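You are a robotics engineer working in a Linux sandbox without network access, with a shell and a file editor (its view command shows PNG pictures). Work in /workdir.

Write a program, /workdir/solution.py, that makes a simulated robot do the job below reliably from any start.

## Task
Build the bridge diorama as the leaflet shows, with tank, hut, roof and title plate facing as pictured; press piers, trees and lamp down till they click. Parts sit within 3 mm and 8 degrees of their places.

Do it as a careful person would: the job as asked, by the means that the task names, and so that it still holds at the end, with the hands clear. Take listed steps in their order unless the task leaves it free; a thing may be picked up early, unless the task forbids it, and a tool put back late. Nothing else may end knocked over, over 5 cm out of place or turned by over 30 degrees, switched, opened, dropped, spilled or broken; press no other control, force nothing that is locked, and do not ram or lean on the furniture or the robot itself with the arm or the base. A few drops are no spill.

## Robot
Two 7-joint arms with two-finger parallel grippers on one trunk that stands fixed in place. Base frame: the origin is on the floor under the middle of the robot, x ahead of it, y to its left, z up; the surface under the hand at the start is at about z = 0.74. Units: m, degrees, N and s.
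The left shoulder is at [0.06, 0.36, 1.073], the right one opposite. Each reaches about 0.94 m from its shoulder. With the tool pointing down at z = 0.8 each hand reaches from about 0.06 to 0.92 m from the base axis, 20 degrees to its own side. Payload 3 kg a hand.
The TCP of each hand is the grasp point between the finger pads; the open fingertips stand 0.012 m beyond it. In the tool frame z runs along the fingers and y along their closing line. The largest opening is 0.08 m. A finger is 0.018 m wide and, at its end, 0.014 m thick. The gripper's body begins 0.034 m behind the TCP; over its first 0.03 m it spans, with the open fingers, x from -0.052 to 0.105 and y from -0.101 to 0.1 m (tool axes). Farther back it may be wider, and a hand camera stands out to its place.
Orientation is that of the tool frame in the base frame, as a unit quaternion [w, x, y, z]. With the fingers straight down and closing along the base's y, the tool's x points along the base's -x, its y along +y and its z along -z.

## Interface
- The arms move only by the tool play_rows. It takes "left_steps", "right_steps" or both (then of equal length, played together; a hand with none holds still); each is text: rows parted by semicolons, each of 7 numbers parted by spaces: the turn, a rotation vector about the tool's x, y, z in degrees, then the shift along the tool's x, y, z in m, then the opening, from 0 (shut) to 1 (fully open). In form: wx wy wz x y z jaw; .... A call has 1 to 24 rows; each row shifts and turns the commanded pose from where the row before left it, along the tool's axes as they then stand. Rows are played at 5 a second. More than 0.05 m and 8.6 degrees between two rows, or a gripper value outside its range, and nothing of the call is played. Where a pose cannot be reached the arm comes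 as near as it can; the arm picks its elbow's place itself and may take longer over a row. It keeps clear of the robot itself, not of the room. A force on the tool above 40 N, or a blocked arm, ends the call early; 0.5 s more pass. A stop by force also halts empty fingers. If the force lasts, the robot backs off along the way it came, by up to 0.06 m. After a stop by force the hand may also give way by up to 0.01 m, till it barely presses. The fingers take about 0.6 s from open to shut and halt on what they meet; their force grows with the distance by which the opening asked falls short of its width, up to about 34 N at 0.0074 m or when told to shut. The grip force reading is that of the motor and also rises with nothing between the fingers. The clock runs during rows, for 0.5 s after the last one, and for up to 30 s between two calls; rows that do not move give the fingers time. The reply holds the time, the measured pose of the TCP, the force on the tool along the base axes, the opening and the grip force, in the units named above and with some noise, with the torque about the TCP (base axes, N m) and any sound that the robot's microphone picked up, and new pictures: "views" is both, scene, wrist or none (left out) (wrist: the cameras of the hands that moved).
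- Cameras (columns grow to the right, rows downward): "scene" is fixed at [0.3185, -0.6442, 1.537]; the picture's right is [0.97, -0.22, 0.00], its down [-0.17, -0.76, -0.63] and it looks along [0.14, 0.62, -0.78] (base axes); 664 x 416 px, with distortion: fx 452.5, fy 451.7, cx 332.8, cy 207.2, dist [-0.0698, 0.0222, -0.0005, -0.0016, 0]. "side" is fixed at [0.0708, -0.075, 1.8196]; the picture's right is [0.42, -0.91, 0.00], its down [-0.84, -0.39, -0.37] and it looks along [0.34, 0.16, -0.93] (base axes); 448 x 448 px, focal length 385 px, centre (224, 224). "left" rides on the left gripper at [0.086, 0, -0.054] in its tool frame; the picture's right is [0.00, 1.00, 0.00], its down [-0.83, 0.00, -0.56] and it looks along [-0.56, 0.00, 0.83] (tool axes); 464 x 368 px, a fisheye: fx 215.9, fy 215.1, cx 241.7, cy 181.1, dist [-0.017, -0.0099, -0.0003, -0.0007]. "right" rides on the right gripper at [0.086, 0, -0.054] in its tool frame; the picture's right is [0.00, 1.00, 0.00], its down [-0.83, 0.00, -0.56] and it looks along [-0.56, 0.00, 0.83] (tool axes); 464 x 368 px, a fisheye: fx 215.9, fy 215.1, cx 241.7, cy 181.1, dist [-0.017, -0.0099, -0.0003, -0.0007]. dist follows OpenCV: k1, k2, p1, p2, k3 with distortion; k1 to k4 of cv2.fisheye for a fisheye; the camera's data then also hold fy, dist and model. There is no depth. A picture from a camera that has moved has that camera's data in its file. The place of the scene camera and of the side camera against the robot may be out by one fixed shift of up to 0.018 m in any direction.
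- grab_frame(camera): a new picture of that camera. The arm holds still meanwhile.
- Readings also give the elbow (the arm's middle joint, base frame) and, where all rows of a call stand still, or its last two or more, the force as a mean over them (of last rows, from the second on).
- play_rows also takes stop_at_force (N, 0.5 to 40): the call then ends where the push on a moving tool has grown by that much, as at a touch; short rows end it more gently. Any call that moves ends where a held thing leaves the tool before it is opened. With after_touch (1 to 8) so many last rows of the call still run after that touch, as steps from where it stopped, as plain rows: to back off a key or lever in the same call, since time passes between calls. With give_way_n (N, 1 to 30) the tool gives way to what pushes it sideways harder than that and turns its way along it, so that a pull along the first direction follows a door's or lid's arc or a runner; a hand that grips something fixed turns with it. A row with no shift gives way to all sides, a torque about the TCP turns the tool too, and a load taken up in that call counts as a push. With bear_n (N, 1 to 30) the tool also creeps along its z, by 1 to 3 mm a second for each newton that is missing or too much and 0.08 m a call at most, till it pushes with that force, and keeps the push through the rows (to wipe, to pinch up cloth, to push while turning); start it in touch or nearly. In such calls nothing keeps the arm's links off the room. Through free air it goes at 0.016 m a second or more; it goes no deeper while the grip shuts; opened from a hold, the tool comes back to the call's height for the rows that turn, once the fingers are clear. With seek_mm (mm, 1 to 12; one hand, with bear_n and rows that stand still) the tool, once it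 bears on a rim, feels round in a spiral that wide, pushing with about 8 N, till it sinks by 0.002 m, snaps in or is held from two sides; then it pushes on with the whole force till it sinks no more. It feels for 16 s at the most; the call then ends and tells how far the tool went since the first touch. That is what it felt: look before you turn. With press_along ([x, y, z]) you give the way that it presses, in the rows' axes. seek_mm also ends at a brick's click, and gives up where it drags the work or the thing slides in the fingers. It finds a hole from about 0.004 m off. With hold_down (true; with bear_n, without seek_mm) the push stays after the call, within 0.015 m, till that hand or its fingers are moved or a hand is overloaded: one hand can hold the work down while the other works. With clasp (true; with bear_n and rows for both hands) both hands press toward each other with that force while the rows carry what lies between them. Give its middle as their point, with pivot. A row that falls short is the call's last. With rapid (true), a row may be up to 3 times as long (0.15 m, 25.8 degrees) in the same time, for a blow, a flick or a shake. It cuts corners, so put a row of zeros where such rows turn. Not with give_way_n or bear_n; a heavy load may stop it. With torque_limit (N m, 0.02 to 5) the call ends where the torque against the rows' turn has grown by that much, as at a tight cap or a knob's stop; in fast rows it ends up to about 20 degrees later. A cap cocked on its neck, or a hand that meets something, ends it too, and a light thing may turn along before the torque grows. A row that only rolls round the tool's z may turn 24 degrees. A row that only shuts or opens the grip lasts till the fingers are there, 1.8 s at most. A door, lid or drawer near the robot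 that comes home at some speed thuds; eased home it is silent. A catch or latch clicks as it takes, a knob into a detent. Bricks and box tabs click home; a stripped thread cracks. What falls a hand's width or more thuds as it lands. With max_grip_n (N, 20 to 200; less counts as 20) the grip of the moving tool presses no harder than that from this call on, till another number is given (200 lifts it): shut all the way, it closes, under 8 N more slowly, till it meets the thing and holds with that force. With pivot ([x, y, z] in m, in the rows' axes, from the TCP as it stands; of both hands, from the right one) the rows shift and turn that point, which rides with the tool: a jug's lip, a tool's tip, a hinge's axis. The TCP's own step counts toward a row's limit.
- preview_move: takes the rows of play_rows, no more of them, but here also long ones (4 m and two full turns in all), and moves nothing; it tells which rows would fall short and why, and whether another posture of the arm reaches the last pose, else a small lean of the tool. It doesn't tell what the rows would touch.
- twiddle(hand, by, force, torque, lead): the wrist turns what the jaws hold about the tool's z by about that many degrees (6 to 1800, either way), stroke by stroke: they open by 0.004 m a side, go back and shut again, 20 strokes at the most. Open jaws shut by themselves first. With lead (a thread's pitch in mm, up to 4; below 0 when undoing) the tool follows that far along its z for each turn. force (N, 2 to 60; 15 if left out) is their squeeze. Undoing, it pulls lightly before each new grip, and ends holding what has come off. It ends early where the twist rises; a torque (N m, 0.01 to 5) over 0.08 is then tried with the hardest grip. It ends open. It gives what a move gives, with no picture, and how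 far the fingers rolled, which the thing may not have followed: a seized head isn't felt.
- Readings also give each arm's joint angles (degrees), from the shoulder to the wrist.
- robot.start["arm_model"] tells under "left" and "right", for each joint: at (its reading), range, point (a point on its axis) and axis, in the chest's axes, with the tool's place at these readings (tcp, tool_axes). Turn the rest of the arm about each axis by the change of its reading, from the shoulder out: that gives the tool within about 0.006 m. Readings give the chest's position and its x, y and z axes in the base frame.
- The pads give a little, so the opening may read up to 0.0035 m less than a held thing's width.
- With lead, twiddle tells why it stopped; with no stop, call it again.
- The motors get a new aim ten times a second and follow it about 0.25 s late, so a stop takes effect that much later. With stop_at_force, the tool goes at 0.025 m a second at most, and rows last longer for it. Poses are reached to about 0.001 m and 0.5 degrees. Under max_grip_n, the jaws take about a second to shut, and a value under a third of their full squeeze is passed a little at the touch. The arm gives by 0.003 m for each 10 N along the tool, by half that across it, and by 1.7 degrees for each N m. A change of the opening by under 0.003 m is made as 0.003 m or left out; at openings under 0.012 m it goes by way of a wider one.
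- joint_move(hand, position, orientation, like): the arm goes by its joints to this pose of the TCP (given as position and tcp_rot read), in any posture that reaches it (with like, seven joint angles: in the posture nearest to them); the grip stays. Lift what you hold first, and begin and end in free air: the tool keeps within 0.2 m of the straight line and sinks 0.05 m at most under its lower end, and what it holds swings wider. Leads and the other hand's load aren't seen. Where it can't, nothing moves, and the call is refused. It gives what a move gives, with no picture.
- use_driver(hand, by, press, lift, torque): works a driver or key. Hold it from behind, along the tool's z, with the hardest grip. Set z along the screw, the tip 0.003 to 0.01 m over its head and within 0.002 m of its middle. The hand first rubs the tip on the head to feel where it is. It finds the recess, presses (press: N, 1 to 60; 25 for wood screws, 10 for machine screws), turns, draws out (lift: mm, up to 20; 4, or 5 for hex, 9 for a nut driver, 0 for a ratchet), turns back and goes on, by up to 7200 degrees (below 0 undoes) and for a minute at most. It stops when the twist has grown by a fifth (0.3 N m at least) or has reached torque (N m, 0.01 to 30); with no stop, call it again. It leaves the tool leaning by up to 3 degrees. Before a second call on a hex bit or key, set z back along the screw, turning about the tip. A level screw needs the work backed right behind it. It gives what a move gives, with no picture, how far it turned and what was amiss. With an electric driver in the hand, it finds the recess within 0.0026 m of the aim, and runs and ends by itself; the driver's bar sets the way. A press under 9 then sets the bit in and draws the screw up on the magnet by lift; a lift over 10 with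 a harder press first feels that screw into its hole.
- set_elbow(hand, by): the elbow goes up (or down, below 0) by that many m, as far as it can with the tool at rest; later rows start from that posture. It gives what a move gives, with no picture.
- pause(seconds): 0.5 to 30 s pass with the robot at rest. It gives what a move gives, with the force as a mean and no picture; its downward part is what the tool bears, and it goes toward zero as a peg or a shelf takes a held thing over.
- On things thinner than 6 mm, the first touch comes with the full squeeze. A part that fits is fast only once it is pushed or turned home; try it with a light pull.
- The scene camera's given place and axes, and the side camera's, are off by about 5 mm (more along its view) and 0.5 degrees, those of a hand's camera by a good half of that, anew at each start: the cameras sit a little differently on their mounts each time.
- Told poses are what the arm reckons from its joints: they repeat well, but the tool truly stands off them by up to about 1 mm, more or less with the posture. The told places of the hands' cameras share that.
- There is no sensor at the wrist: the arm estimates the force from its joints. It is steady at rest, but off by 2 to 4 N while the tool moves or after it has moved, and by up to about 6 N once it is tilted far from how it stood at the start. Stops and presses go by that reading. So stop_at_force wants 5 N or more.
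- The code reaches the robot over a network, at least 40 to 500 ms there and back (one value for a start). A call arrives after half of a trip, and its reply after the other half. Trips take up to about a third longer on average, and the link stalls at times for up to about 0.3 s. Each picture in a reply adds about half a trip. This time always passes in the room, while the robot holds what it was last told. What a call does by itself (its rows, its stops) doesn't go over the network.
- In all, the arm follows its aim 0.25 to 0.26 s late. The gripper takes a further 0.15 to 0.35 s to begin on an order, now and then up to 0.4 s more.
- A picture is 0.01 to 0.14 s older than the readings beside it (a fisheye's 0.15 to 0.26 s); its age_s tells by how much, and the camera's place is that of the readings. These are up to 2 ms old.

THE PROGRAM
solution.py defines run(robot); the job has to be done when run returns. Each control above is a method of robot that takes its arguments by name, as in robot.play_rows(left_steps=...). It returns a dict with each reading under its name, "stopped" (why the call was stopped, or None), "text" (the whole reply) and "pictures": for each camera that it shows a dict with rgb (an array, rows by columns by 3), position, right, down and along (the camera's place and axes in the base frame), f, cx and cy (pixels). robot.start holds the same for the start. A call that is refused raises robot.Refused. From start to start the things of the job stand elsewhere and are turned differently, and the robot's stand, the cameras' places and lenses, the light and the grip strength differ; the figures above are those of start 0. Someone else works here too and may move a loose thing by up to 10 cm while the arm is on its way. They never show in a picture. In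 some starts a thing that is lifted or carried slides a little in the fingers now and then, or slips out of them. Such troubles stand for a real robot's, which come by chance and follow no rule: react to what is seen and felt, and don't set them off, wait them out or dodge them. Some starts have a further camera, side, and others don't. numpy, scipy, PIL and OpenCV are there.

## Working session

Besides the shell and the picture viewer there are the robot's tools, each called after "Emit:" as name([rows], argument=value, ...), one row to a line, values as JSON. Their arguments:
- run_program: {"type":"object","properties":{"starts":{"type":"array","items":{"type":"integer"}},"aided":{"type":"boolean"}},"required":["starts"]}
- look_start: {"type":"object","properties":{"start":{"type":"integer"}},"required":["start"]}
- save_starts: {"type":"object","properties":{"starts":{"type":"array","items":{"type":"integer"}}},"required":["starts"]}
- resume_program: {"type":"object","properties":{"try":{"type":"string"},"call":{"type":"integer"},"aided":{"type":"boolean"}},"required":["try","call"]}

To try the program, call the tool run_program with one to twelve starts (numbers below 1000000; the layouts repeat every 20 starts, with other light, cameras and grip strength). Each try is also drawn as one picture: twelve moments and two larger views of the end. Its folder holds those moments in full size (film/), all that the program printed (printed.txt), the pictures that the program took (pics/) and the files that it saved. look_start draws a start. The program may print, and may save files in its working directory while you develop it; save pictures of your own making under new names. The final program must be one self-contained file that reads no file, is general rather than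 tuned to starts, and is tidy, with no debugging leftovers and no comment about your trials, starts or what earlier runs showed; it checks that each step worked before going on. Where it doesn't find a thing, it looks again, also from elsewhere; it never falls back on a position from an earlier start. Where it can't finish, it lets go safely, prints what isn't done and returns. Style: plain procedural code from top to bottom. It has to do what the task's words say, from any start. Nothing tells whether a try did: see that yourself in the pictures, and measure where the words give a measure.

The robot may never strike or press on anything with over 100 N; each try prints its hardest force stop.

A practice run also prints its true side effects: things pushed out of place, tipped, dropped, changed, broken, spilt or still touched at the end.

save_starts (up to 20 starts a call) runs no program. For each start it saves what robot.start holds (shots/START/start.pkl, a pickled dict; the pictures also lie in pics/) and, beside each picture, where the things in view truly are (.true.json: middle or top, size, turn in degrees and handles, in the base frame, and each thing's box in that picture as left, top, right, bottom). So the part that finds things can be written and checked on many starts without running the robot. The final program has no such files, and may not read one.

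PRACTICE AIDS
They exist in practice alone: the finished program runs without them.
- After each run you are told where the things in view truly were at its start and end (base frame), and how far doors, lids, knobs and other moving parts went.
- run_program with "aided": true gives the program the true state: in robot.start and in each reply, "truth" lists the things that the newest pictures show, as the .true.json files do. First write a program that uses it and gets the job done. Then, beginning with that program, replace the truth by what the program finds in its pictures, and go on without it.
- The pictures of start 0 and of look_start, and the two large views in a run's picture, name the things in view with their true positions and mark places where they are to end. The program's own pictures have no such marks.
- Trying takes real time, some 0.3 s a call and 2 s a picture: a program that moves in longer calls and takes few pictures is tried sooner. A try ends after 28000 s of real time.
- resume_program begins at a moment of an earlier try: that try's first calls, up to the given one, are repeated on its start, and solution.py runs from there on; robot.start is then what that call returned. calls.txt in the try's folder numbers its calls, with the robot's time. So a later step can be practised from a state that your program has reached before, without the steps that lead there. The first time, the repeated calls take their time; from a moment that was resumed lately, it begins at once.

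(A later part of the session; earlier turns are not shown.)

Emit:
run_program(starts=[86,87,88,89,90,91,92,93,94,95], aided=true)

```text
start 86: the program ran to its end; ended at 1108 s after 691 calls; force stops 0; side effects: none; picture: runs/033_start86/film.png
truly, at the start (base frame, m): diorama base middle [0.377, 0.144, 0.765], turned 91.0 degrees; bridge truss middle [0.492, 0.504, 0.757], turned -80.0 degrees; bridge truss middle [0.541, 0.376, 0.757], turned -87.0 degrees; bridge deck middle [0.621, 0.478, 0.745], turned -92.0 degrees; guard hut middle [0.504, -0.321, 0.757], turned -13.0 degrees; hut roof middle [0.439, -0.125, 0.751], turned -80.0 degrees; title plate middle [0.374, -0.102, 0.749], turned -77.0 degrees; forest green model middle [0.578, -0.223, 0.757], turned -37.0 degrees; bridge pier middle [0.407, 0.402, 0.75], turned 5.0 degrees; model tree middle [0.573, -0.097, 0.753], turned -89.0 degrees; bridge pier middle [0.282, 0.52, 0.75], turned 128.0 degrees; model tree middle [0.349, -0.297, 0.753], turned 92.0 degrees; model street lamp middle [0.354, -0.195, 0.748], turned 156.0 degrees; diorama leaflet middle [0.724, 0.107, 0.873], turned -89.0 degrees; blue retail carton middle [0.806, -0.253, 0.815], turned -92.0 degrees; yellow flock jar middle [0.786, 0.47, 0.776], turned -74.0 degrees
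truly, at the end (base frame, m): diorama base middle [0.377, 0.144, 0.765], turned 91.0 degrees; bridge truss middle [0.413, 0.145, 0.791], turned -89.0 degrees; bridge truss middle [0.341, 0.143, 0.791], turned -90.0 degrees; bridge deck middle [0.377, 0.144, 0.78], turned -89.0 degrees; guard hut middle [0.319, 0.264, 0.799], turned 91.0 degrees; hut roof middle [0.319, 0.264, 0.82], turned 91.0 degrees; title plate middle [0.449, 0.145, 0.763], turned 91.0 degrees; forest green model middle [0.377, 0.152, 0.798], turned 91.0 degrees; bridge pier middle [0.377, 0.104, 0.767], turned -89.0 degrees; model tree middle [0.434, 0.037, 0.822], turned 76.0 degrees; bridge pier middle [0.376, 0.184, 0.767], turned -89.0 degrees; model tree middle [0.32, 0.021, 0.822], turned 60.0 degrees; model street lamp middle [0.422, 0.247, 0.816], turned -105.0 degrees
truly, parts that move: green gift box lid flap turns from 90 (shut) to 0 (open) degrees: 0 at the start, 0 to 0 on the way, 0 at the end; green gift box lid turns from 90 (shut) to 0 (open) degrees: 0 at the start, 0 to 0 on the way, 0 at the end; green gift box right lid wing turns from 90 (shut) to 0 (open) degrees: 0 at the start, 0 to 0 on the way, 0 at the end
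Setback: the pier has slipped out of the fingers.
Setback: the pier has slipped out of the fingers.
Setback: the pier has slipped out of the fingers.
Setback: the pier has slipped out of the fingers.
Setback: the tree has slipped out of the fingers.
The diorama is built.

start 87: the program ran to its end; ended at 1012 s after 572 calls; force stops 0; side effects: none; picture: runs/033_start87/film.png
truly, at the start (base frame, m): diorama base middle [0.466, 0.115, 0.765], turned -90.0 degrees; bridge truss middle [0.487, 0.458, 0.757], turned -99.0 degrees; bridge truss middle [0.573, 0.393, 0.757], turned -82.0 degrees; bridge deck middle [0.347, 0.503, 0.745], turned -23.0 degrees; guard hut middle [0.365, -0.134, 0.757], turned 16.0 degrees; hut roof middle [0.379, -0.249, 0.751], turned 103.0 degrees; title plate middle [0.37, -0.19, 0.749], turned 5.0 degrees; forest green model middle [0.537, -0.359, 0.757], turned -148.0 degrees; bridge pier middle [0.373, 0.377, 0.75], turned 179.0 degrees; model tree middle [0.612, -0.064, 0.753], turned -73.0 degrees; bridge pier middle [0.309, 0.121, 0.75], turned 111.0 degrees; model tree middle [0.583, -0.222, 0.753], turned 68.0 degrees; model street lamp middle [0.365, -0.324, 0.748], turned -26.0 degrees; blue retail carton middle [0.856, -0.303, 0.815], turned -92.0 degrees; blue retail carton middle [0.856, -0.3, 0.765], turned -88.0 degrees; diorama leaflet middle [0.774, 0.068, 0.873], turned -91.0 degrees
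truly, at the end (base frame, m): diorama base middle [0.466, 0.116, 0.765], turned -90.0 degrees; bridge truss middle [0.43, 0.116, 0.791], turned 90.0 degrees; bridge truss middle [0.502, 0.115, 0.791], turned -90.0 degrees; bridge deck middle [0.466, 0.116, 0.78], turned -90.0 degrees; guard hut middle [0.523, -0.005, 0.799], turned -90.0 degrees; hut roof middle [0.523, -0.005, 0.82], turned 90.0 degrees; title plate middle [0.394, 0.116, 0.763], turned -90.0 degrees; forest green model middle [0.466, 0.109, 0.798], turned -90.0 degrees; bridge pier middle [0.466, 0.076, 0.767], turned 90.0 degrees; model tree middle [0.41, 0.224, 0.822], turned 60.0 degrees; bridge pier middle [0.466, 0.156, 0.767], turned -90.0 degrees; model tree middle [0.524, 0.238, 0.822], turned 13.0 degrees; model street lamp middle [0.42, 0.014, 0.816], turned -90.0 degrees
truly, parts that move: green gift box lid flap turns from 90 (shut) to 0 (open) degrees: 0 at the start, 0 to 0 on the way, 0 at the end; green gift box left lid wing turns from 90 (shut) to 0 (open) degrees: 0 at the start, 0 to 0 on the way, 0 at the end; green gift box lid turns from 90 (shut) to 0 (open) degrees: 0 at the start, 0 to 0 on the way, 0 at the end
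Setback: the place for the pier is no longer free.
The diorama is built.

start 88: the program ran to its end; ended at 767 s after 484 calls; force stops 0; side effects: none; picture: runs/033_start88/film.png
truly, at the start (base frame, m): diorama base middle [0.529, 0.013, 0.765], turned -107.0 degrees; bridge truss middle [0.6, 0.402, 0.757], turned -82.0 degrees; bridge truss middle [0.721, 0.369, 0.757], turned -62.0 degrees; bridge deck middle [0.491, 0.441, 0.745], turned 87.0 degrees; guard hut middle [0.358, -0.071, 0.757], turned 161.0 degrees; hut roof middle [0.373, -0.215, 0.751], turned 101.0 degrees; title plate middle [0.556, -0.279, 0.749], turned 120.0 degrees; forest green model middle [0.493, -0.461, 0.757], turned 127.0 degrees; bridge pier middle [0.361, 0.29, 0.75], turned -167.0 degrees; model tree middle [0.67, -0.383, 0.753], turned 67.0 degrees; bridge pier middle [0.379, 0.403, 0.75], turned -54.0 degrees; model tree middle [0.464, -0.287, 0.753], turned -121.0 degrees; model street lamp middle [0.636, -0.2, 0.748], turned -8.0 degrees; diorama leaflet middle [0.805, 0.037, 0.873], turned -85.0 degrees; blue retail carton middle [0.906, -0.353, 0.815], turned -92.0 degrees; blue retail carton middle [0.906, -0.35, 0.765], turned -88.0 degrees
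truly, at the end (base frame, m): diorama base middle [0.53, 0.013, 0.765], turned -107.0 degrees; bridge truss middle [0.495, 0.023, 0.791], turned -107.0 degrees; bridge truss middle [0.564, 0.002, 0.791], turned 72.0 degrees; bridge deck middle [0.53, 0.013, 0.78], turned 73.0 degrees; guard hut middle [0.549, -0.119, 0.799], turned -107.0 degrees; hut roof middle [0.549, -0.119, 0.82], turned 73.0 degrees; title plate middle [0.461, 0.034, 0.763], turned -108.0 degrees; forest green model middle [0.528, 0.006, 0.798], turned -108.0 degrees; bridge pier middle [0.541, 0.051, 0.767], turned 73.0 degrees; model tree middle [0.621, 0.112, 0.822], turned 133.0 degrees; bridge pier middle [0.518, -0.025, 0.767], turned 73.0 degrees; model tree middle [0.508, 0.133, 0.822], turned 162.0 degrees; model street lamp middle [0.455, -0.071, 0.816], turned 10.0 degrees
truly, parts that move: green gift box lid flap turns from 90 (shut) to 0 (open) degrees: 0 at the start, 0 to 0 on the way, 0 at the end; green gift box lid turns from 90 (shut) to 0 (open) degrees: 0 at the start, 0 to 0 on the way, 0 at the end; green gift box right lid wing turns from 90 (shut) to 0 (open) degrees: 0 at the start, 0 to 0 on the way, 0 at the end
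The diorama is built.

start 89: the program ran to its end; ended at 1032 s after 552 calls; force stops 0; side effects: none; picture: runs/033_start89/film.png
truly, at the start (base frame, m): diorama base middle [0.588, 0.044, 0.765], turned 89.0 degrees; bridge truss middle [0.558, 0.311, 0.757], turned -96.0 degrees; bridge truss middle [0.654, 0.414, 0.757], turned -120.0 degrees; bridge deck middle [0.451, 0.477, 0.745], turned -157.0 degrees; guard hut middle [0.618, -0.201, 0.757], turned 114.0 degrees; hut roof middle [0.417, 0.008, 0.751], turned -171.0 degrees; title plate middle [0.506, -0.216, 0.749], turned 176.0 degrees; forest green model middle [0.642, -0.35, 0.757], turned 170.0 degrees; bridge pier middle [0.443, 0.315, 0.75], turned 69.0 degrees; model tree middle [0.511, -0.432, 0.753], turned -130.0 degrees; bridge pier middle [0.408, 0.222, 0.75], turned 176.0 degrees; model tree middle [0.681, -0.275, 0.753], turned -15.0 degrees; model street lamp middle [0.678, -0.187, 0.748], turned 81.0 degrees; diorama leaflet middle [0.858, 0.017, 0.873], turned -96.0 degrees; yellow flock jar middle [0.936, 0.37, 0.776], turned -74.0 degrees
truly, at the end (base frame, m): diorama base middle [0.589, 0.044, 0.765], turned 89.0 degrees; bridge truss middle [0.553, 0.046, 0.791], turned -91.0 degrees; bridge truss middle [0.624, 0.044, 0.791], turned -91.0 degrees; bridge deck middle [0.589, 0.045, 0.78], turned 88.0 degrees; guard hut middle [0.534, 0.166, 0.799], turned 89.0 degrees; hut roof middle [0.534, 0.166, 0.82], turned -91.0 degrees; title plate middle [0.66, 0.043, 0.763], turned 89.0 degrees; forest green model middle [0.589, 0.052, 0.798], turned 89.0 degrees; bridge pier middle [0.589, 0.084, 0.767], turned 89.0 degrees; model tree middle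 [0.528, -0.076, 0.822], turned 28.0 degrees; bridge pier middle [0.588, 0.004, 0.767], turned 89.0 degrees; model tree middle [0.642, -0.065, 0.822], turned 28.0 degrees; model street lamp middle [0.637, 0.145, 0.816], turned -4.0 degrees
truly, parts that move: green gift box lid flap turns from 90 (shut) to 0 (open) degrees: 0 at the start, 0 to 0 on the way, 0 at the end; green gift box lid turns from 90 (shut) to 0 (open) degrees: 0 at the start, 0 to 0 on the way, 0 at the end; green gift box left lid wing turns from 90 (shut) to 0 (open) degrees: 0 at the start, 0 to 0 on the way, 0 at the end
The diorama is built.

start 90: the program ran to its end; ended at 994 s after 567 calls; force stops 0; side effects: none; picture: runs/033_start90/film.png
truly, at the start (base frame, m): diorama base middle [0.411, 0.05, 0.765], turned -90.0 degrees; bridge truss middle [0.498, 0.319, 0.757], turned -81.0 degrees; bridge truss middle [0.557, 0.403, 0.757], turned -107.0 degrees; bridge deck middle [0.379, 0.314, 0.745], turned -176.0 degrees; guard hut middle [0.242, 0.054, 0.757], turned 50.0 degrees; hut roof middle [0.366, -0.198, 0.751], turned -80.0 degrees; title plate middle [0.261, -0.02, 0.749], turned 169.0 degrees; forest green model middle [0.32, -0.381, 0.757], turned -75.0 degrees; bridge pier middle [0.245, 0.196, 0.75], turned -153.0 degrees; model tree middle [0.481, -0.157, 0.753], turned -58.0 degrees; bridge pier middle [0.272, 0.412, 0.75], turned -178.0 degrees; model tree middle [0.605, -0.229, 0.753], turned 2.0 degrees; model street lamp middle [0.455, -0.37, 0.748], turned -10.0 degrees; diorama leaflet middle [0.72, 0.056, 0.873], turned -86.0 degrees; yellow flock jar middle [0.786, 0.37, 0.776], turned -74.0 degrees; brown flock jar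 middle [0.798, 0.445, 0.776], turned -88.0 degrees
truly, at the end (base frame, m): diorama base middle [0.411, 0.05, 0.765], turned -90.0 degrees; bridge truss middle [0.447, 0.05, 0.791], turned -90.0 degrees; bridge truss middle [0.375, 0.05, 0.791], turned 90.0 degrees; bridge deck middle [0.411, 0.05, 0.78], turned 90.0 degrees; guard hut middle [0.468, -0.07, 0.799], turned -90.0 degrees; hut roof middle [0.468, -0.071, 0.82], turned -90.0 degrees; title plate middle [0.339, 0.05, 0.763], turned -91.0 degrees; forest green model middle [0.411, 0.042, 0.798], turned -90.0 degrees; bridge pier middle [0.411, 0.09, 0.767], turned 90.0 degrees; model tree middle [0.355, 0.158, 0.822], turned -43.0 degrees; bridge pier middle [0.411, 0.01, 0.767], turned -90.0 degrees; model tree middle [0.469, 0.172, 0.822], turned 30.0 degrees; model street lamp middle [0.365, -0.052, 0.816], turned -30.0 degrees
truly, parts that move: green gift box lid flap turns from 90 (shut) to 0 (open) degrees: 0 at the start, 0 to 0 on the way, 0 at the end
Setback: the truss has slipped out of the fingers.
Setback: the truss has slipped out of the fingers.
The diorama is built.

start 91: the program ran to its end; ended at 1120 s after 653 calls; force stops 0; side effects: none; picture: runs/033_start91/film.png
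truly, at the start (base frame, m): diorama base middle [0.45, 0.227, 0.765], turned 109.0 degrees; bridge truss middle [0.484, 0.539, 0.757], turned -111.0 degrees; bridge truss middle [0.548, 0.517, 0.757], turned -95.0 degrees; bridge deck middle [0.396, 0.51, 0.745], turned -93.0 degrees; guard hut middle [0.255, 0.134, 0.757], turned 17.0 degrees; hut roof middle [0.49, -0.163, 0.751], turned -32.0 degrees; title plate middle [0.261, 0.046, 0.749], turned 26.0 degrees; forest green model middle [0.285, -0.143, 0.757], turned -31.0 degrees; bridge pier middle [0.253, 0.395, 0.75], turned 29.0 degrees; model tree middle [0.58, -0.266, 0.753], turned -90.0 degrees; bridge pier middle [0.322, 0.553, 0.75], turned -162.0 degrees; model tree middle [0.524, -0.258, 0.753], turned -97.0 degrees; model street lamp middle [0.35, -0.272, 0.748], turned -149.0 degrees; blue retail carton middle [0.806, -0.203, 0.815], turned -92.0 degrees; blue retail carton middle [0.806, -0.2, 0.765], turned -88.0 degrees; diorama leaflet middle [0.719, 0.244, 0.873], turned -88.0 degrees
truly, at the end (base frame, m): diorama base middle [0.45, 0.227, 0.765], turned 109.0 degrees; bridge truss middle [0.483, 0.239, 0.791], turned -71.0 degrees; bridge truss middle [0.416, 0.215, 0.791], turned 109.0 degrees; bridge deck middle [0.45, 0.227, 0.78], turned 109.0 degrees; guard hut middle [0.357, 0.323, 0.799], turned 109.0 degrees; hut roof middle [0.357, 0.323, 0.82], turned -71.0 degrees; title plate middle [0.517, 0.25, 0.763], turned 109.0 degrees; forest green model middle [0.448, 0.234, 0.798], turned 109.0 degrees; bridge pier middle [0.462, 0.189, 0.767], turned -71.0 degrees; model tree middle [0.434, 0.093, 0.822], turned 19.0 degrees; bridge pier middle [0.437, 0.265, 0.767], turned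 109.0 degrees; model tree middle [0.537, 0.143, 0.822], turned 19.0 degrees; model street lamp middle [0.46, 0.339, 0.816], turned 112.0 degrees
truly, parts that move: green gift box lid flap turns from 90 (shut) to 0 (open) degrees: 0 at the start, 0 to 0 on the way, 0 at the end; green gift box lid turns from 90 (shut) to 0 (open) degrees: 0 at the start, 0 to 0 on the way, 0 at the end; green gift box right lid wing turns from 90 (shut) to 0 (open) degrees: 0 at the start, 0 to 0 on the way, 0 at the end; green gift box left lid wing turns from 90 (shut) to 0 (open) degrees: 0 at the start, 0 to 0 on the way, 0 at the end
Setback: the pier is not where it was.
The diorama is built.

start 92: the program ran to its end; ended at 981 s after 531 calls; force stops 0; side effects: none; picture: runs/033_start92/film.png
truly, at the start (base frame, m): diorama base middle [0.502, 0.133, 0.765], turned 91.0 degrees; bridge truss middle [0.686, 0.384, 0.757], turned -105.0 degrees; bridge truss middle [0.586, 0.468, 0.757], turned -80.0 degrees; bridge deck middle [0.428, 0.441, 0.745], turned 98.0 degrees; guard hut middle [0.582, -0.23, 0.757], turned 126.0 degrees; hut roof middle [0.4, -0.325, 0.751], turned 103.0 degrees; title plate middle [0.39, -0.246, 0.749], turned -160.0 degrees; forest green model middle [0.788, -0.304, 0.757], turned -116.0 degrees; bridge pier middle [0.351, 0.162, 0.75], turned 16.0 degrees; model tree middle [0.656, -0.374, 0.753], turned -58.0 degrees; bridge pier middle [0.346, 0.276, 0.75], turned -25.0 degrees; model tree middle [0.537, -0.113, 0.753], turned -44.0 degrees; model street lamp middle [0.581, -0.354, 0.748], turned 119.0 degrees; diorama leaflet middle [0.798, 0.034, 0.873], turned -104.0 degrees; blue retail carton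 middle [0.906, -0.303, 0.815], turned -92.0 degrees; yellow flock jar middle [0.886, 0.42, 0.776], turned -74.0 degrees
truly, at the end (base frame, m): diorama base middle [0.502, 0.134, 0.765], turned 92.0 degrees; bridge truss middle [0.466, 0.133, 0.791], turned -89.0 degrees; bridge truss middle [0.537, 0.135, 0.791], turned 92.0 degrees; bridge deck middle [0.502, 0.133, 0.78], turned 92.0 degrees; guard hut middle [0.442, 0.252, 0.799], turned 92.0 degrees; hut roof middle [0.442, 0.252, 0.82], turned -88.0 degrees; title plate middle [0.574, 0.135, 0.763], turned 91.0 degrees; forest green model middle [0.502, 0.141, 0.798], turned 92.0 degrees; bridge pier middle [0.503, 0.094, 0.767], turned 92.0 degrees; model tree middle [0.447, 0.01, 0.822], turned 32.0 degrees; bridge pier middle [0.501, 0.174, 0.767], turned 92.0 degrees; model tree middle [0.561, 0.027, 0.822], turned 49.0 degrees; model street lamp middle [0.545, 0.237, 0.816], turned 33.0 degrees
truly, parts that move: green gift box lid flap turns from 90 (shut) to 0 (open) degrees: 0 at the start, 0 to 0 on the way, 0 at the end; green gift box lid turns from 90 (shut) to 0 (open) degrees: 0 at the start, 0 to 0 on the way, 0 at the end; green gift box left lid wing turns from 90 (shut) to 0 (open) degrees: 0 at the start, 0 to 0 on the way, 0 at the end
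The diorama is built.

start 93: the program ran to its end; ended at 1002 s after 508 calls; force stops 0; side effects: none; picture: runs/033_start93/film.png
truly, at the start (base frame, m): diorama base middle [0.448, 0.222, 0.765], turned -107.0 degrees; bridge truss middle [0.48, 0.522, 0.757], turned -93.0 degrees; bridge truss middle [0.526, 0.503, 0.757], turned -104.0 degrees; bridge deck middle [0.407, 0.523, 0.745], turned -94.0 degrees; guard hut middle [0.238, 0.186, 0.757], turned -180.0 degrees; hut roof middle [0.36, -0.072, 0.751], turned -41.0 degrees; title plate middle [0.393, -0.168, 0.749], turned 167.0 degrees; forest green model middle [0.446, -0.313, 0.757], turned 145.0 degrees; bridge pier middle [0.257, 0.348, 0.75], turned -43.0 degrees; model tree middle [0.242, -0.117, 0.753], turned -116.0 degrees; bridge pier middle [0.305, 0.465, 0.75], turned -23.0 degrees; model tree middle [0.657, -0.12, 0.753], turned -159.0 degrees; model street lamp middle [0.488, -0.048, 0.748], turned -100.0 degrees; diorama leaflet middle [0.72, 0.247, 0.873], turned -89.0 degrees; blue retail carton middle [0.806, -0.203, 0.815], turned -92.0 degrees; yellow flock jar middle [0.786, 0.52, 0.776], turned -74.0 degrees
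truly, at the end (base frame, m): diorama base middle [0.448, 0.222, 0.765], turned -107.0 degrees; bridge truss middle [0.413, 0.232, 0.791], turned 73.0 degrees; bridge truss middle [0.482, 0.212, 0.791], turned 74.0 degrees; bridge deck middle [0.448, 0.222, 0.78], turned -107.0 degrees; guard hut middle [0.469, 0.091, 0.799], turned -107.0 degrees; hut roof middle [0.469, 0.09, 0.82], turned 73.0 degrees; title plate middle [0.379, 0.242, 0.763], turned -106.0 degrees; forest green model middle [0.447, 0.215, 0.798], turned -106.0 degrees; bridge pier middle [0.459, 0.26, 0.767], turned -107.0 degrees; model tree middle [0.425, 0.341, 0.822], turned -136.0 degrees; bridge pier middle [0.437, 0.184, 0.767], turned -106.0 degrees; model tree middle [0.538, 0.322, 0.822], turned 56.0 degrees; model street lamp middle [0.375, 0.137, 0.816], turned 14.0 degrees
truly, parts that move: green gift box lid flap turns from 90 (shut) to 0 (open) degrees: 0 at the start, 0 to 0 on the way, 0 at the end; green gift box lid turns from 90 (shut) to 0 (open) degrees: 0 at the start, 0 to 0 on the way, 0 at the end; green gift box right lid wing turns from 90 (shut) to 0 (open) degrees: 0 at the start, 0 to 0 on the way, 0 at the end
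The diorama is built.

start 94: the program ran to its end; ended at 1031 s after 517 calls; force stops 0; side effects: none; picture: runs/033_start94/film.png
truly, at the start (base frame, m): diorama base middle [0.486, 0.006, 0.765], turned -89.0 degrees; bridge truss middle [0.53, 0.339, 0.757], turned -101.0 degrees; bridge truss middle [0.606, 0.328, 0.757], turned -80.0 degrees; bridge deck middle [0.445, 0.322, 0.745], turned -77.0 degrees; guard hut middle [0.321, 0.023, 0.757], turned -179.0 degrees; hut roof middle [0.484, -0.233, 0.751], turned 125.0 degrees; title plate middle [0.329, -0.196, 0.749], turned 120.0 degrees; forest green model middle [0.363, -0.468, 0.757], turned -22.0 degrees; bridge pier middle [0.343, 0.421, 0.75], turned 144.0 degrees; model tree middle [0.633, -0.425, 0.753], turned -91.0 degrees; bridge pier middle [0.323, 0.207, 0.75], turned -80.0 degrees; model tree middle [0.32, -0.299, 0.753], turned 4.0 degrees; model street lamp middle [0.489, -0.319, 0.748], turned 121.0 degrees; diorama leaflet middle [0.781, 0.046, 0.873], turned -80.0 degrees; blue retail carton middle [0.856, -0.403, 0.815], turned -92.0 degrees; blue retail carton middle [0.856, -0.4, 0.765], turned -88.0 degrees
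truly, at the end (base frame, m): diorama base middle [0.486, 0.005, 0.765], turned -89.0 degrees; bridge truss middle [0.522, 0.006, 0.791], turned 92.0 degrees; bridge truss middle [0.45, 0.004, 0.791], turned 91.0 degrees; bridge deck middle [0.486, 0.005, 0.78], turned -89.0 degrees; guard hut middle [0.546, -0.113, 0.799], turned -89.0 degrees; hut roof middle [0.547, -0.113, 0.82], turned 91.0 degrees; title plate middle [0.414, 0.004, 0.763], turned -89.0 degrees; forest green model middle [0.487, -0.002, 0.798], turned -89.0 degrees; bridge pier middle [0.487, -0.035, 0.767], turned 91.0 degrees; model tree middle [0.541, 0.129, 0.822], turned 74.0 degrees; bridge pier middle [0.485, 0.045, 0.767], turned -89.0 degrees; model tree middle [0.428, 0.112, 0.822], turned 109.0 degrees; model street lamp middle [0.443, -0.098, 0.816], turned -176.0 degrees
truly, parts that move: green gift box lid flap turns from 90 (shut) to 0 (open) degrees: 0 at the start, 0 to 0 on the way, 0 at the end
The diorama is built.

start 95: the program ran to its end; ended at 1011 s after 637 calls; force stops 0; side effects: none; picture: runs/033_start95/film.png
truly, at the start (base frame, m): diorama base middle [0.466, 0.08, 0.765], turned -97.0 degrees; bridge truss middle [0.644, 0.365, 0.757], turned -82.0 degrees; bridge truss middle [0.731, 0.393, 0.757], turned -96.0 degrees; bridge deck middle [0.553, 0.374, 0.745], turned -71.0 degrees; guard hut middle [0.834, -0.387, 0.757], turned 179.0 degrees; hut roof middle [0.634, -0.037, 0.751], turned -170.0 degrees; title plate middle [0.524, -0.133, 0.749], turned 13.0 degrees; forest green model middle [0.486, -0.281, 0.757], turned -113.0 degrees; bridge pier middle [0.433, 0.379, 0.75], turned 83.0 degrees; model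 tree middle [0.664, -0.254, 0.753], turned 54.0 degrees; bridge pier middle [0.661, 0.229, 0.75], turned 94.0 degrees; model tree middle [0.625, -0.122, 0.753], turned 91.0 degrees; model street lamp middle [0.756, -0.372, 0.748], turned -86.0 degrees; diorama leaflet middle [0.868, 0.022, 0.873], turned -101.0 degrees
truly, at the end (base frame, m): diorama base middle [0.466, 0.08, 0.765], turned -97.0 degrees; bridge truss middle [0.501, 0.075, 0.791], turned -98.0 degrees; bridge truss middle [0.43, 0.085, 0.791], turned -97.0 degrees; bridge deck middle [0.466, 0.08, 0.78], turned -97.0 degrees; guard hut middle [0.507, -0.046, 0.799], turned -97.0 degrees; hut roof middle [0.507, -0.046, 0.82], turned -98.0 degrees; title plate middle [0.394, 0.09, 0.763], turned -97.0 degrees; forest green model middle [0.465, 0.074, 0.798], turned -97.0 degrees; bridge pier middle [0.46, 0.041, 0.767], turned -97.0 degrees; model tree middle [0.539, 0.194, 0.822], turned -8.0 degrees; bridge pier middle [0.471, 0.12, 0.767], turned -97.0 degrees; model tree middle [0.424, 0.195, 0.822], turned -128.0 degrees; model street lamp middle [0.407, -0.015, 0.816], turned 70.0 degrees
truly, parts that move: green gift box lid flap turns from 90 (shut) to 0 (open) degrees: 0 at the start, 0 to 0 on the way, 0 at the end
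Setback: the deck does not go into its place.
The diorama is built.
```

```bash
cd /workdir; ls runs/033_start86 | head -20; ls dev
```

```text
calls.txt
dbg.pkl
film
film.png
log.txt
pics
printed.txt
solution.py
bench.py
collect.py
debug.py
drops.py
ex1.py
ex2.py
ex3.py
ex4.py
ex5.py
fake.py
kin0.py
kin1.py
lg.sh
lib0.py
meas.py
mkres.sh
mot0.py
mot1.py
off.py
rep.py
resume.py
shapefit.py
```

```bash
cd /workdir; for s in 86 87 88 89 90 91 92 93 94 95; do echo "== $s"; grep -h "SITS .* False\|Setback\|EXC\|stopped:\|REFUSED\|CLOSE\|BOXED\|press False" runs/033_start$s/log.txt | cut -c1-170; done
```

```text
== 86
[147 244s p29]    play_rows stopped: stopped in row 5 (left hand): the held thing left the tool; the commanded pose is now the measured one heard: None
Setback: the pier has slipped out of the fingers.
[172 286s p33]    joint_move stopped: stopped (left hand): the held thing left the tool; the commanded pose is now the measured one heard: None
Setback: the pier has slipped out of the fingers.
[226 376s p42]    joint_move stopped: stopped (left hand): the held thing left the tool; the commanded pose is now the measured one heard: thud
Setback: the pier has slipped out of the fingers.
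[250 414s p47]    joint_move stopped: stopped (left hand): the held thing left the tool; the commanded pose is now the measured one heard: None
Setback: the pier has slipped out of the fingers.
[572 911s p100]    joint_move stopped: stopped (right hand): the held thing left the tool; the commanded pose is now the measured one heard: None
Setback: the tree has slipped out of the fingers.
== 87
Setback: the place for the pier is no longer free.
== 88
== 89
== 90
[261 456s p47]    play_rows stopped: stopped in row 5 (left hand): the held thing left the tool; the commanded pose is now the measured one heard: None
Setback: the truss has slipped out of the fingers.
[286 494s p52]    joint_move stopped: stopped (left hand): the held thing left the tool; the commanded pose is now the measured one heard: thud
Setback: the truss has slipped out of the fingers.
== 91
Setback: the pier is not where it was.
== 92
== 93
== 94
== 95
Setback: the deck does not go into its place.
```

```bash
cd /workdir; sed -n 2,75p runs/033_start86/log.txt | cut -c1-190
```

```text
[70 90s p20] survey cpu 59 ['base', 'leaflet', 'deck', 'tank', 'roof', 'truss', 'truss', 'plate', 'tree', 'tree', 'pier', 'pier', 'hut', 'lamp'] {'left': array([ 0.6, -0.3,  1.7]), 'right': 
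[70 90s p20] PLAN pier cpu 5.4: lay l 0.6 w20.000000000542048 tilt0 at [420.3 403.2] gcost 0.6 > l 0.1 w20.000000000542048 tilt0 at [384. 625.]
[76 129s p21]   spot pier True cpu 1.9 est-true [ 0.1  0.1 -0. ]  tilt 90.0/90
[76 129s p21]   facing True est-true [ 0.1  0.1 -0. ]  tilt 90.0/90
[76 129s p21]   pick False gap 31.6
[76 129s p21] PLAN pier cpu 6.2: lay l 0.1 w20.00000000144002 tilt0 at [478.  399.1] gcost 0.6 > l 0.1 w20.00000000144002 tilt0 at [384. 625.]
[80 140s p22]   spot pier True cpu 1.5 est-true [ 0.3  0.1 -0. ]  tilt 90.0/90
[83 146s p22]     shut left gap 20.1
[84 147s p22]   pick True gap 20.1
[88 153s p23]   load gap 20.1 slid [0.1 0.2 0. ] est-true [0.1 0.8 0.1]  tilt 90.1/90
[93 160s p23] PLAN pier cpu 2.4: lay l 0.4 w15 tilt30 at [384. 625.] gcost 0.0 > l 1.2 w15 tilt60 at [397. 625.]
[100 173s p24]   spot pier True cpu 1.8 est-true [ 0.3  0.5 -0. ]  tilt 90.0/90
[103 179s p24]     shut left gap 14.6
[104 181s p24]   pick True gap 14.6
[109 188s p25]   load gap 14.6 slid [ 0.6  0.1 -1.3] est-true [ 0.5 -0.1 -0. ] yaw -0.1 tilt 0.3/0
[114 195s p25] PLAN pier cpu 0.5: insert l 0.1 w20 tilt0 at [397. 625.] gcost 0.0 > l 0.8 w20 tilt0 at [377.9 103.4]
[120 203s p26]   spot pier True cpu 0.8 est-true [ 0.3  0.1 -0. ] yaw -0.0 tilt 0.0/0
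[123 208s p26]     shut left gap 19.2
[124 210s p26]   pick True gap 19.2
[128 215s p27]   load gap 19.2 slid [0.5 0.1 0.3] est-true [ 0.3  0.2 -0. ] yaw -0.2 tilt 0.1/0
[128 215s p27]     base est-true [ 0.3 -0.5  0.5] yaw -0.3 tilt 0.0/0
[131 220s p28]   load gap 19.2 slid [0.5 0.1 0.3] est-true [ 0.9  0.6 -0.8] yaw -0.2 tilt 0.1/0
[131 220s p28]     base est-true [ 0.3 -0.3  0.5] yaw -0.2 tilt 0.0/0
[133 223s p28]     TAP pier height 1.3 F [-0.7 -0.3  0.6] TRUE off base-axes [0.  0.7 2. ] tap-axes [-0.7 0.0] yaw 0.0 tilt 0
[135 226s p28]     press True F 12.3 (unloaded -0.1)
[138 230s p28] PLAN pier cpu 2.0: lay l 0.4 w26.000000000169795 tilt22 at [274.5 530.5] gcost 0.9 > l 0.3 w26.000000000169795 tilt22 at [427. 638.]
[143 238s p29]   spot pier True cpu 1.6 est-true [0.1 0.6 0. ]  tilt 90.0/90
[143 238s p29]   facing True est-true [0.1 0.6 0. ]  tilt 90.0/90
[146 244s p29]     shut left gap 20.1
[147 244s p29]    play_rows stopped: stopped in row 5 (left hand): the held thing left the tool; the commanded pose is now the measured one heard: None
Setback: the pier has slipped out of the fingers.
[161 261s p32]   facing True est-true [ 0.2  0.1 -0. ]  tilt 90.0/90
[161 261s p32]   examined pier True cpu 9 at [281.8 520.4] est-true [ 0.2  0.1 -0. ]  tilt 90.0/90
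[161 261s p32] PLAN pier cpu 2.1: lay l 0.4 w26.000000000532232 tilt22 at [277.8 537. ] gcost 0.9 > l 0.3 w26.000000000532232 tilt22 at [427. 638.]
[167 280s p33]   spot pier True cpu 0.2 est-true [ 0.1  0.1 -0. ]  tilt 90.0/90
[170 284s p33]     shut left gap 20.1
[171 286s p33]   pick True gap 20.1
[172 286s p33]    joint_move stopped: stopped (left hand): the held thing left the tool; the commanded pose is now the measured one heard: None
Setback: the pier has slipped out of the fingers.
[187 305s p37]   facing True est-true [ 0.3  0.1 -0. ]  tilt 90.0/90
[187 305s p37]   examined pier True cpu 10 at [374.5 593.9] est-true [ 0.3  0.1 -0. ]  tilt 90.0/90
[187 305s p37] PLAN pier cpu 2.0: lay l 2.7 w15 tilt30 at [356.3 608. ] gcost 0.0 > l 1.5 w15 tilt60 at [367. 625.]
[195 330s p38]   spot pier True cpu 0.3 est-true [ 0.2 -0.  -0. ]  tilt 90.0/90
[198 334s p38]     shut left gap 14.6
[199 336s p38]   pick True gap 14.6
[203 342s p39]   load gap 14.6 slid [ 0.2  0.3 -1.6] est-true [-0.2  0.2 -0.9] yaw 0.2 tilt 0.3/1
[208 350s p39] PLAN pier cpu 0.6: insert l 0.5 w20 tilt0 at [367. 625.] gcost 0.0 > l 1.5 w20 tilt0 at [376.8 183.7]
[213 357s p40]   spot pier True cpu 1.2 est-true [-0.4  0.2  0. ] yaw 0.2 tilt 0.0/0
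[213 357s p40]   facing False est-true [-0.3  0.2  0. ]  tilt 180.0/0
[217 364s p41]   facing True est-true [-0.3  0.   0. ] yaw 0.2 tilt 0.0/0
[217 364s p41]   pick False gap 32.6
[217 364s p41] PLAN pier cpu 0.6: insert l 0.4 w20 tilt0 at [367.7 625. ] gcost 0.0 > l 1.5 w20 tilt0 at [376.8 183.7]
[221 369s p42]   spot pier True cpu 1.3 est-true [-0.3 -0.3  0. ] yaw 0.2 tilt 0.0/0
[224 375s p42]     shut left gap 19.2
[225 376s p42]   pick True gap 19.2
[226 376s p42]    joint_move stopped: stopped (left hand): the held thing left the tool; the commanded pose is now the measured one heard: thud
Setback: the pier has slipped out of the fingers.
[241 396s p46]   facing True est-true [-0.3  0.1 -0. ] yaw 0.3 tilt 0.0/0
[241 396s p46]   examined pier True cpu 8 at [422.8 525.1] est-true [-0.3  0.1 -0. ] yaw 0.3 tilt 0.0/0
[241 396s p46] PLAN pier cpu 0.7: insert l 0.5 w20 tilt0 at [421.7 528.1] gcost 0.0 > l 1.3 w20 tilt0 at [376.8 183.7]
[245 408s p47]   spot pier True cpu 0.4 est-true [-0.4 -0.1 -0. ] yaw 0.3 tilt 0.0/0
[248 412s p47]     shut left gap 19.2
[249 414s p47]   pick True gap 19.2
[250 414s p47]    joint_move stopped: stopped (left hand): the held thing left the tool; the commanded pose is now the measured one heard: None
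Setback: the pier has slipped out of the fingers.
[265 431s p51]   facing True est-true [ 0.2 -0.1 -0. ]  tilt 90.0/90
[265 431s p51]   examined pier True cpu 7 at [446.7 381.4] est-true [ 0.2 -0.1 -0. ]  tilt 90.0/90
[265 431s p51] PLAN pier cpu 6.3: lay l 0.8 w20.000000000387956 tilt0 at [414.1 383.7] gcost 0.6 > l 1.3 w20.000000000387956 tilt0 at [540.5 208.7]
[269 447s p52]   spot pier True cpu 0.3 est-true [ 0.5 -0.1 -0. ]  tilt 90.0/90
[272 452s p52]     shut left gap 20.1
[273 454s p52]   pick True gap 20.1
[277 458s p53]   load gap 20.1 slid [-0.1  0.2  0.3] est-true [ 0.6 -0.4  0.6]  tilt 89.9/90
[282 465s p53] PLAN pier cpu 3.2: lay l 1.9 w15 tilt30 at [540.5 208.7] gcost 0.0 > l 2.7 w15 tilt60 at [547. 220.]
[287 474s p54]   spot pier True cpu 1.3 est-true [-0.1 -0.1 -0. ]  tilt 90.0/90
```

```bash
cd /workdir; n=$(grep -n "does not go" runs/033_start95/log.txt | cut -d: -f1); sed -n "$((n-56)),$((n+24))p" runs/033_start95/log.txt | cut -c1-170 | awk 'NR<22 || /TAP/ || NR>54'
```

```text
[164 274s p31]     base est-true [-0.9  0.7  0.5] yaw -0.2 tilt 0.0/0
[167 279s p32]   load gap 19.3 slid [ 0.2 -0.2 -0.6] est-true [-0.1 -0.1 -0.9] yaw -0.3 tilt 0.2/0
[167 279s p32]     base est-true [-1.   0.6  0.5] yaw -0.2 tilt 0.0/0
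[169 283s p32]     TAP pier height 1.0 F [ 0.6 -2.   0.5] TRUE off base-axes [-0.6 -1.2  2. ] tap-axes [-1.2 0.5] yaw 0.0 tilt 0
[172 286s p32]     press True F 15.3 (unloaded -0.3)
[175 291s p32] PLAN deck cpu 0.6: insert l 0.0 w56 tilt0 at [551.8 373.8] gcost 0.0 > l 0.1 w56 tilt0 at [465.   80.6]
[180 298s p33]   spot deck True cpu 1.3 est-true [-0.9 -1.   0.3] yaw -0.3 tilt 0.0/0
[183 304s p33]     shut left gap 55.4
[184 306s p33]   pick True gap 55.4
[188 310s p34]   load gap 55.2 slid [-0.1 -0.2  0.9] est-true [-0.2  6.4 -0.2] yaw -0.2 tilt 0.5/0
[188 310s p34]     base est-true [-1.4 -0.2  0.5] yaw -0.2 tilt 0.0/0
[191 315s p35]   load gap 55.2 slid [-0.3 -0.2  0.8] est-true [0.3 6.4 0.8] yaw -0.2 tilt 0.2/0
[191 315s p35]     base est-true [-1.4  0.1  0.5] yaw -0.3 tilt 0.0/0
[193 319s p35]     TAP deck height 5.6 F [-0.2 -1.8 -0.8] TRUE off base-axes [ 7.1 -0.1  5.7] tap-axes [7.1 -0.1] yaw 0.0 tilt 3
[196 321s p36]   load gap 55.4 slid [-0.2 -0.3  0.9] est-true [-0.2  6.7 -0.3] yaw -0.1 tilt 0.3/2
[196 321s p36]     base est-true [-1.4 -0.2  0.5] yaw -0.3 tilt 0.0/0
[198 325s p36]     TAP deck height 3.6 F [ 0.1 -1.3  0.4] TRUE off base-axes [ 6.2 -1.3  3.7] tap-axes [6.2 -1.2] yaw 0.0 tilt 4
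[201 327s p37]   load gap 55.4 slid [-0.2 -0.4  0.6] est-true [ 0.4  6.7 -0.5] yaw -0.1 tilt 0.7/4
[201 327s p37]     base est-true [-1.3 -0.1  0.5] yaw -0.3 tilt 0.0/0
[203 331s p37]     TAP deck height 3.1 F [ 0.2 -2.2  0.7] TRUE off base-axes [ 8.1 -0.   3.7] tap-axes [8.1 0.1] yaw -1.0 tilt 4
[206 333s p38]   load gap 55.4 slid [-0.2 -0.1  0.3] est-true [-0.2  7.  -1. ] yaw 0.6 tilt 0.5/3
[208 337s p38]     TAP deck height 2.7 F [-0.2 -2.4  0.3] TRUE off base-axes [ 7.1 -0.1  3.7] tap-axes [7.1 -0.1] yaw -1.0 tilt 4
[213 343s p39]     TAP deck height 3.1 F [ 0.  -2.6  0.4] TRUE off base-axes [ 7.1 -0.1  3.7] tap-axes [7.1 -0.1] yaw 0.0 tilt 4
[218 349s p40]     TAP deck height 3.0 F [-0.4 -1.9  1.4] TRUE off base-axes [ 6.1 -0.3  3.7] tap-axes [6.1 -0.2] yaw 0.0 tilt 4
[223 355s p41]     TAP deck height 2.3 F [-1.3 -1.5  1. ] TRUE off base-axes [ 5.1 -0.4  3.7] tap-axes [5.1 -0.3] yaw 0.0 tilt 4
[228 361s p42]     TAP deck height 2.9 F [ 0.3 -2.5  0. ] TRUE off base-axes [ 8.2 -1.   3.7] tap-axes [8.2 -0.9] yaw -1.0 tilt 4
[233 366s p43]     TAP deck height 3.1 F [-1.1 -1.5  0.2] TRUE off base-axes [7.9 1.  3.7] tap-axes [7.9 1.0] yaw 0.0 tilt 4
[238 372s p44]     TAP deck height 2.7 F [-1.3 -1.  -1.1] TRUE off base-axes [6.  0.7 3.7] tap-axes [5.9 0.8] yaw -1.0 tilt 4
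[243 378s p45]     TAP deck height 2.9 F [-0.3 -1.6  0.5] TRUE off base-axes [9.9 1.2 3.7] tap-axes [9.9 1.2] yaw 0.0 tilt 4
[248 384s p46]     TAP deck height 2.6 F [ 0.8 -1.5  1.2] TRUE off base-axes [ 5.1 -0.4  3.7] tap-axes [5.1 -0.3] yaw -1.0 tilt 4
[253 390s p47]     TAP deck height 2.7 F [ 0.7 -1.3  0.6] TRUE off base-axes [5.  0.6 3.7] tap-axes [5.0 0.6] yaw 0.0 tilt 4
[258 396s p48]     TAP deck height 2.9 F [-0.9 -1.5  0.9] TRUE off base-axes [10.   0.2  3.7] tap-axes [10.0 0.3] yaw -1.0 tilt 4
[261 398s p49]     base est-true [-0.4 -0.2  0.5] yaw -0.2 tilt 0.0/0
[263 402s p49]     TAP deck height 3.4 F [ 0.4 -2.4  1.4] TRUE off base-axes [8.9 1.1 3.7] tap-axes [8.9 1.1] yaw 0.0 tilt 4
Setback: the deck does not go into its place.
[266 406s p49] PLAN deck cpu 1.2: lay l 0.0 held gcost 0.0 > l 0.0 w56 tilt0 at [500.2 385. ]
[269 410s p50]   load gap 55.4 slid [ 0.  -0.2  0.7] est-true [-7.7 -0.1 -0.6] yaw -0.4 tilt 0.6/4
[287 432s p54]   examined deck True cpu 7 at [500.2 385. ] est-true [-1.6 -0.4  0.3] yaw 0.4 tilt 0.0/0
[287 432s p54] PLAN deck cpu 0.5: insert l 0.0 w56 tilt0 at [506.4 384.6] gcost 0.0 > l 0.1 w56 tilt0 at [464.6  79.8]
[292 445s p55]   spot deck True cpu 0.3 est-true [-1.1 -0.   0.3] yaw 0.6 tilt 0.0/0
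[295 451s p55]     shut left gap 55.2
[296 452s p55]   pick True gap 55.2
[299 456s p56]   load gap 55.4 slid [-0.3 -0.5  0.5] est-true [-1.1  0.1  0. ] yaw -0.2 tilt 0.5/0
[299 456s p56]     base est-true [-0.9 -0.1  0.5] yaw -0.2 tilt 0.0/0
[302 460s p57]   load gap 55.4 slid [-0.3 -0.5  0.7] est-true [-0.9 -0.   1.1] yaw -0.2 tilt 0.2/0
[302 460s p57]     base est-true [-0.8  0.   0.5] yaw -0.2 tilt 0.0/0
[304 464s p57]     TAP deck height 0.9 F [-0.2 -1.6  1.2] TRUE off base-axes [-0.1  1.   0.7] tap-axes [-0.1 1.0] yaw 0.0 tilt 0
[308 468s p58]     base est-true [-0.9 -0.3  0.5] yaw -0.2 tilt 0.0/0
[314 476s p60]     base est-true [-1.1  0.   0.5] yaw -0.3 tilt 0.0/0
[314 476s p60]   SITS deck True est-true [-2.1  0.  -0.7] yaw -0.3 tilt 0.0/0 TRUE on base [-0.1  1. ] foot 34.0 mid 40.0 yaw 0.0 tilt 0
[314 476s p60]   SEATED deck True TRUE on base [-0.1  1. ] foot 34.0 mid 40.0 yaw 0.0 tilt 0
[314 476s p60] PLAN tank cpu 0.4: insert r 0.0 w50 tilt0 at [ 485.7 -281. ] gcost 0.0 > r 1.0 w50 tilt0 at [463.   73.1]
[319 492s p61]   spot tank True cpu 1.3 est-true [-0.4 -0.6 -0.9] yaw 0.3 tilt 0.0/0
[319 492s p61]   facing True est-true [-0.4 -0.6 -0.9] yaw 0.3 tilt 0.0/0
[322 498s p61]     shut right gap 49.6
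[323 500s p61]   pick True gap 49.6
[326 504s p62]   load gap 49.6 slid [-0.2 -0.3 -0.1] est-true [ 0.  -0.4 -0.5] yaw -0.1 tilt 0.2/0
[326 504s p62]     base est-true [-0.1 -0.1  0.5] yaw -0.3 tilt 0.0/0
[329 508s p63]   load gap 49.6 slid [-0.1 -0.1 -0. ] est-true [-0.5 -0.5 -0.1] yaw 0.4 tilt 0.1/0
```

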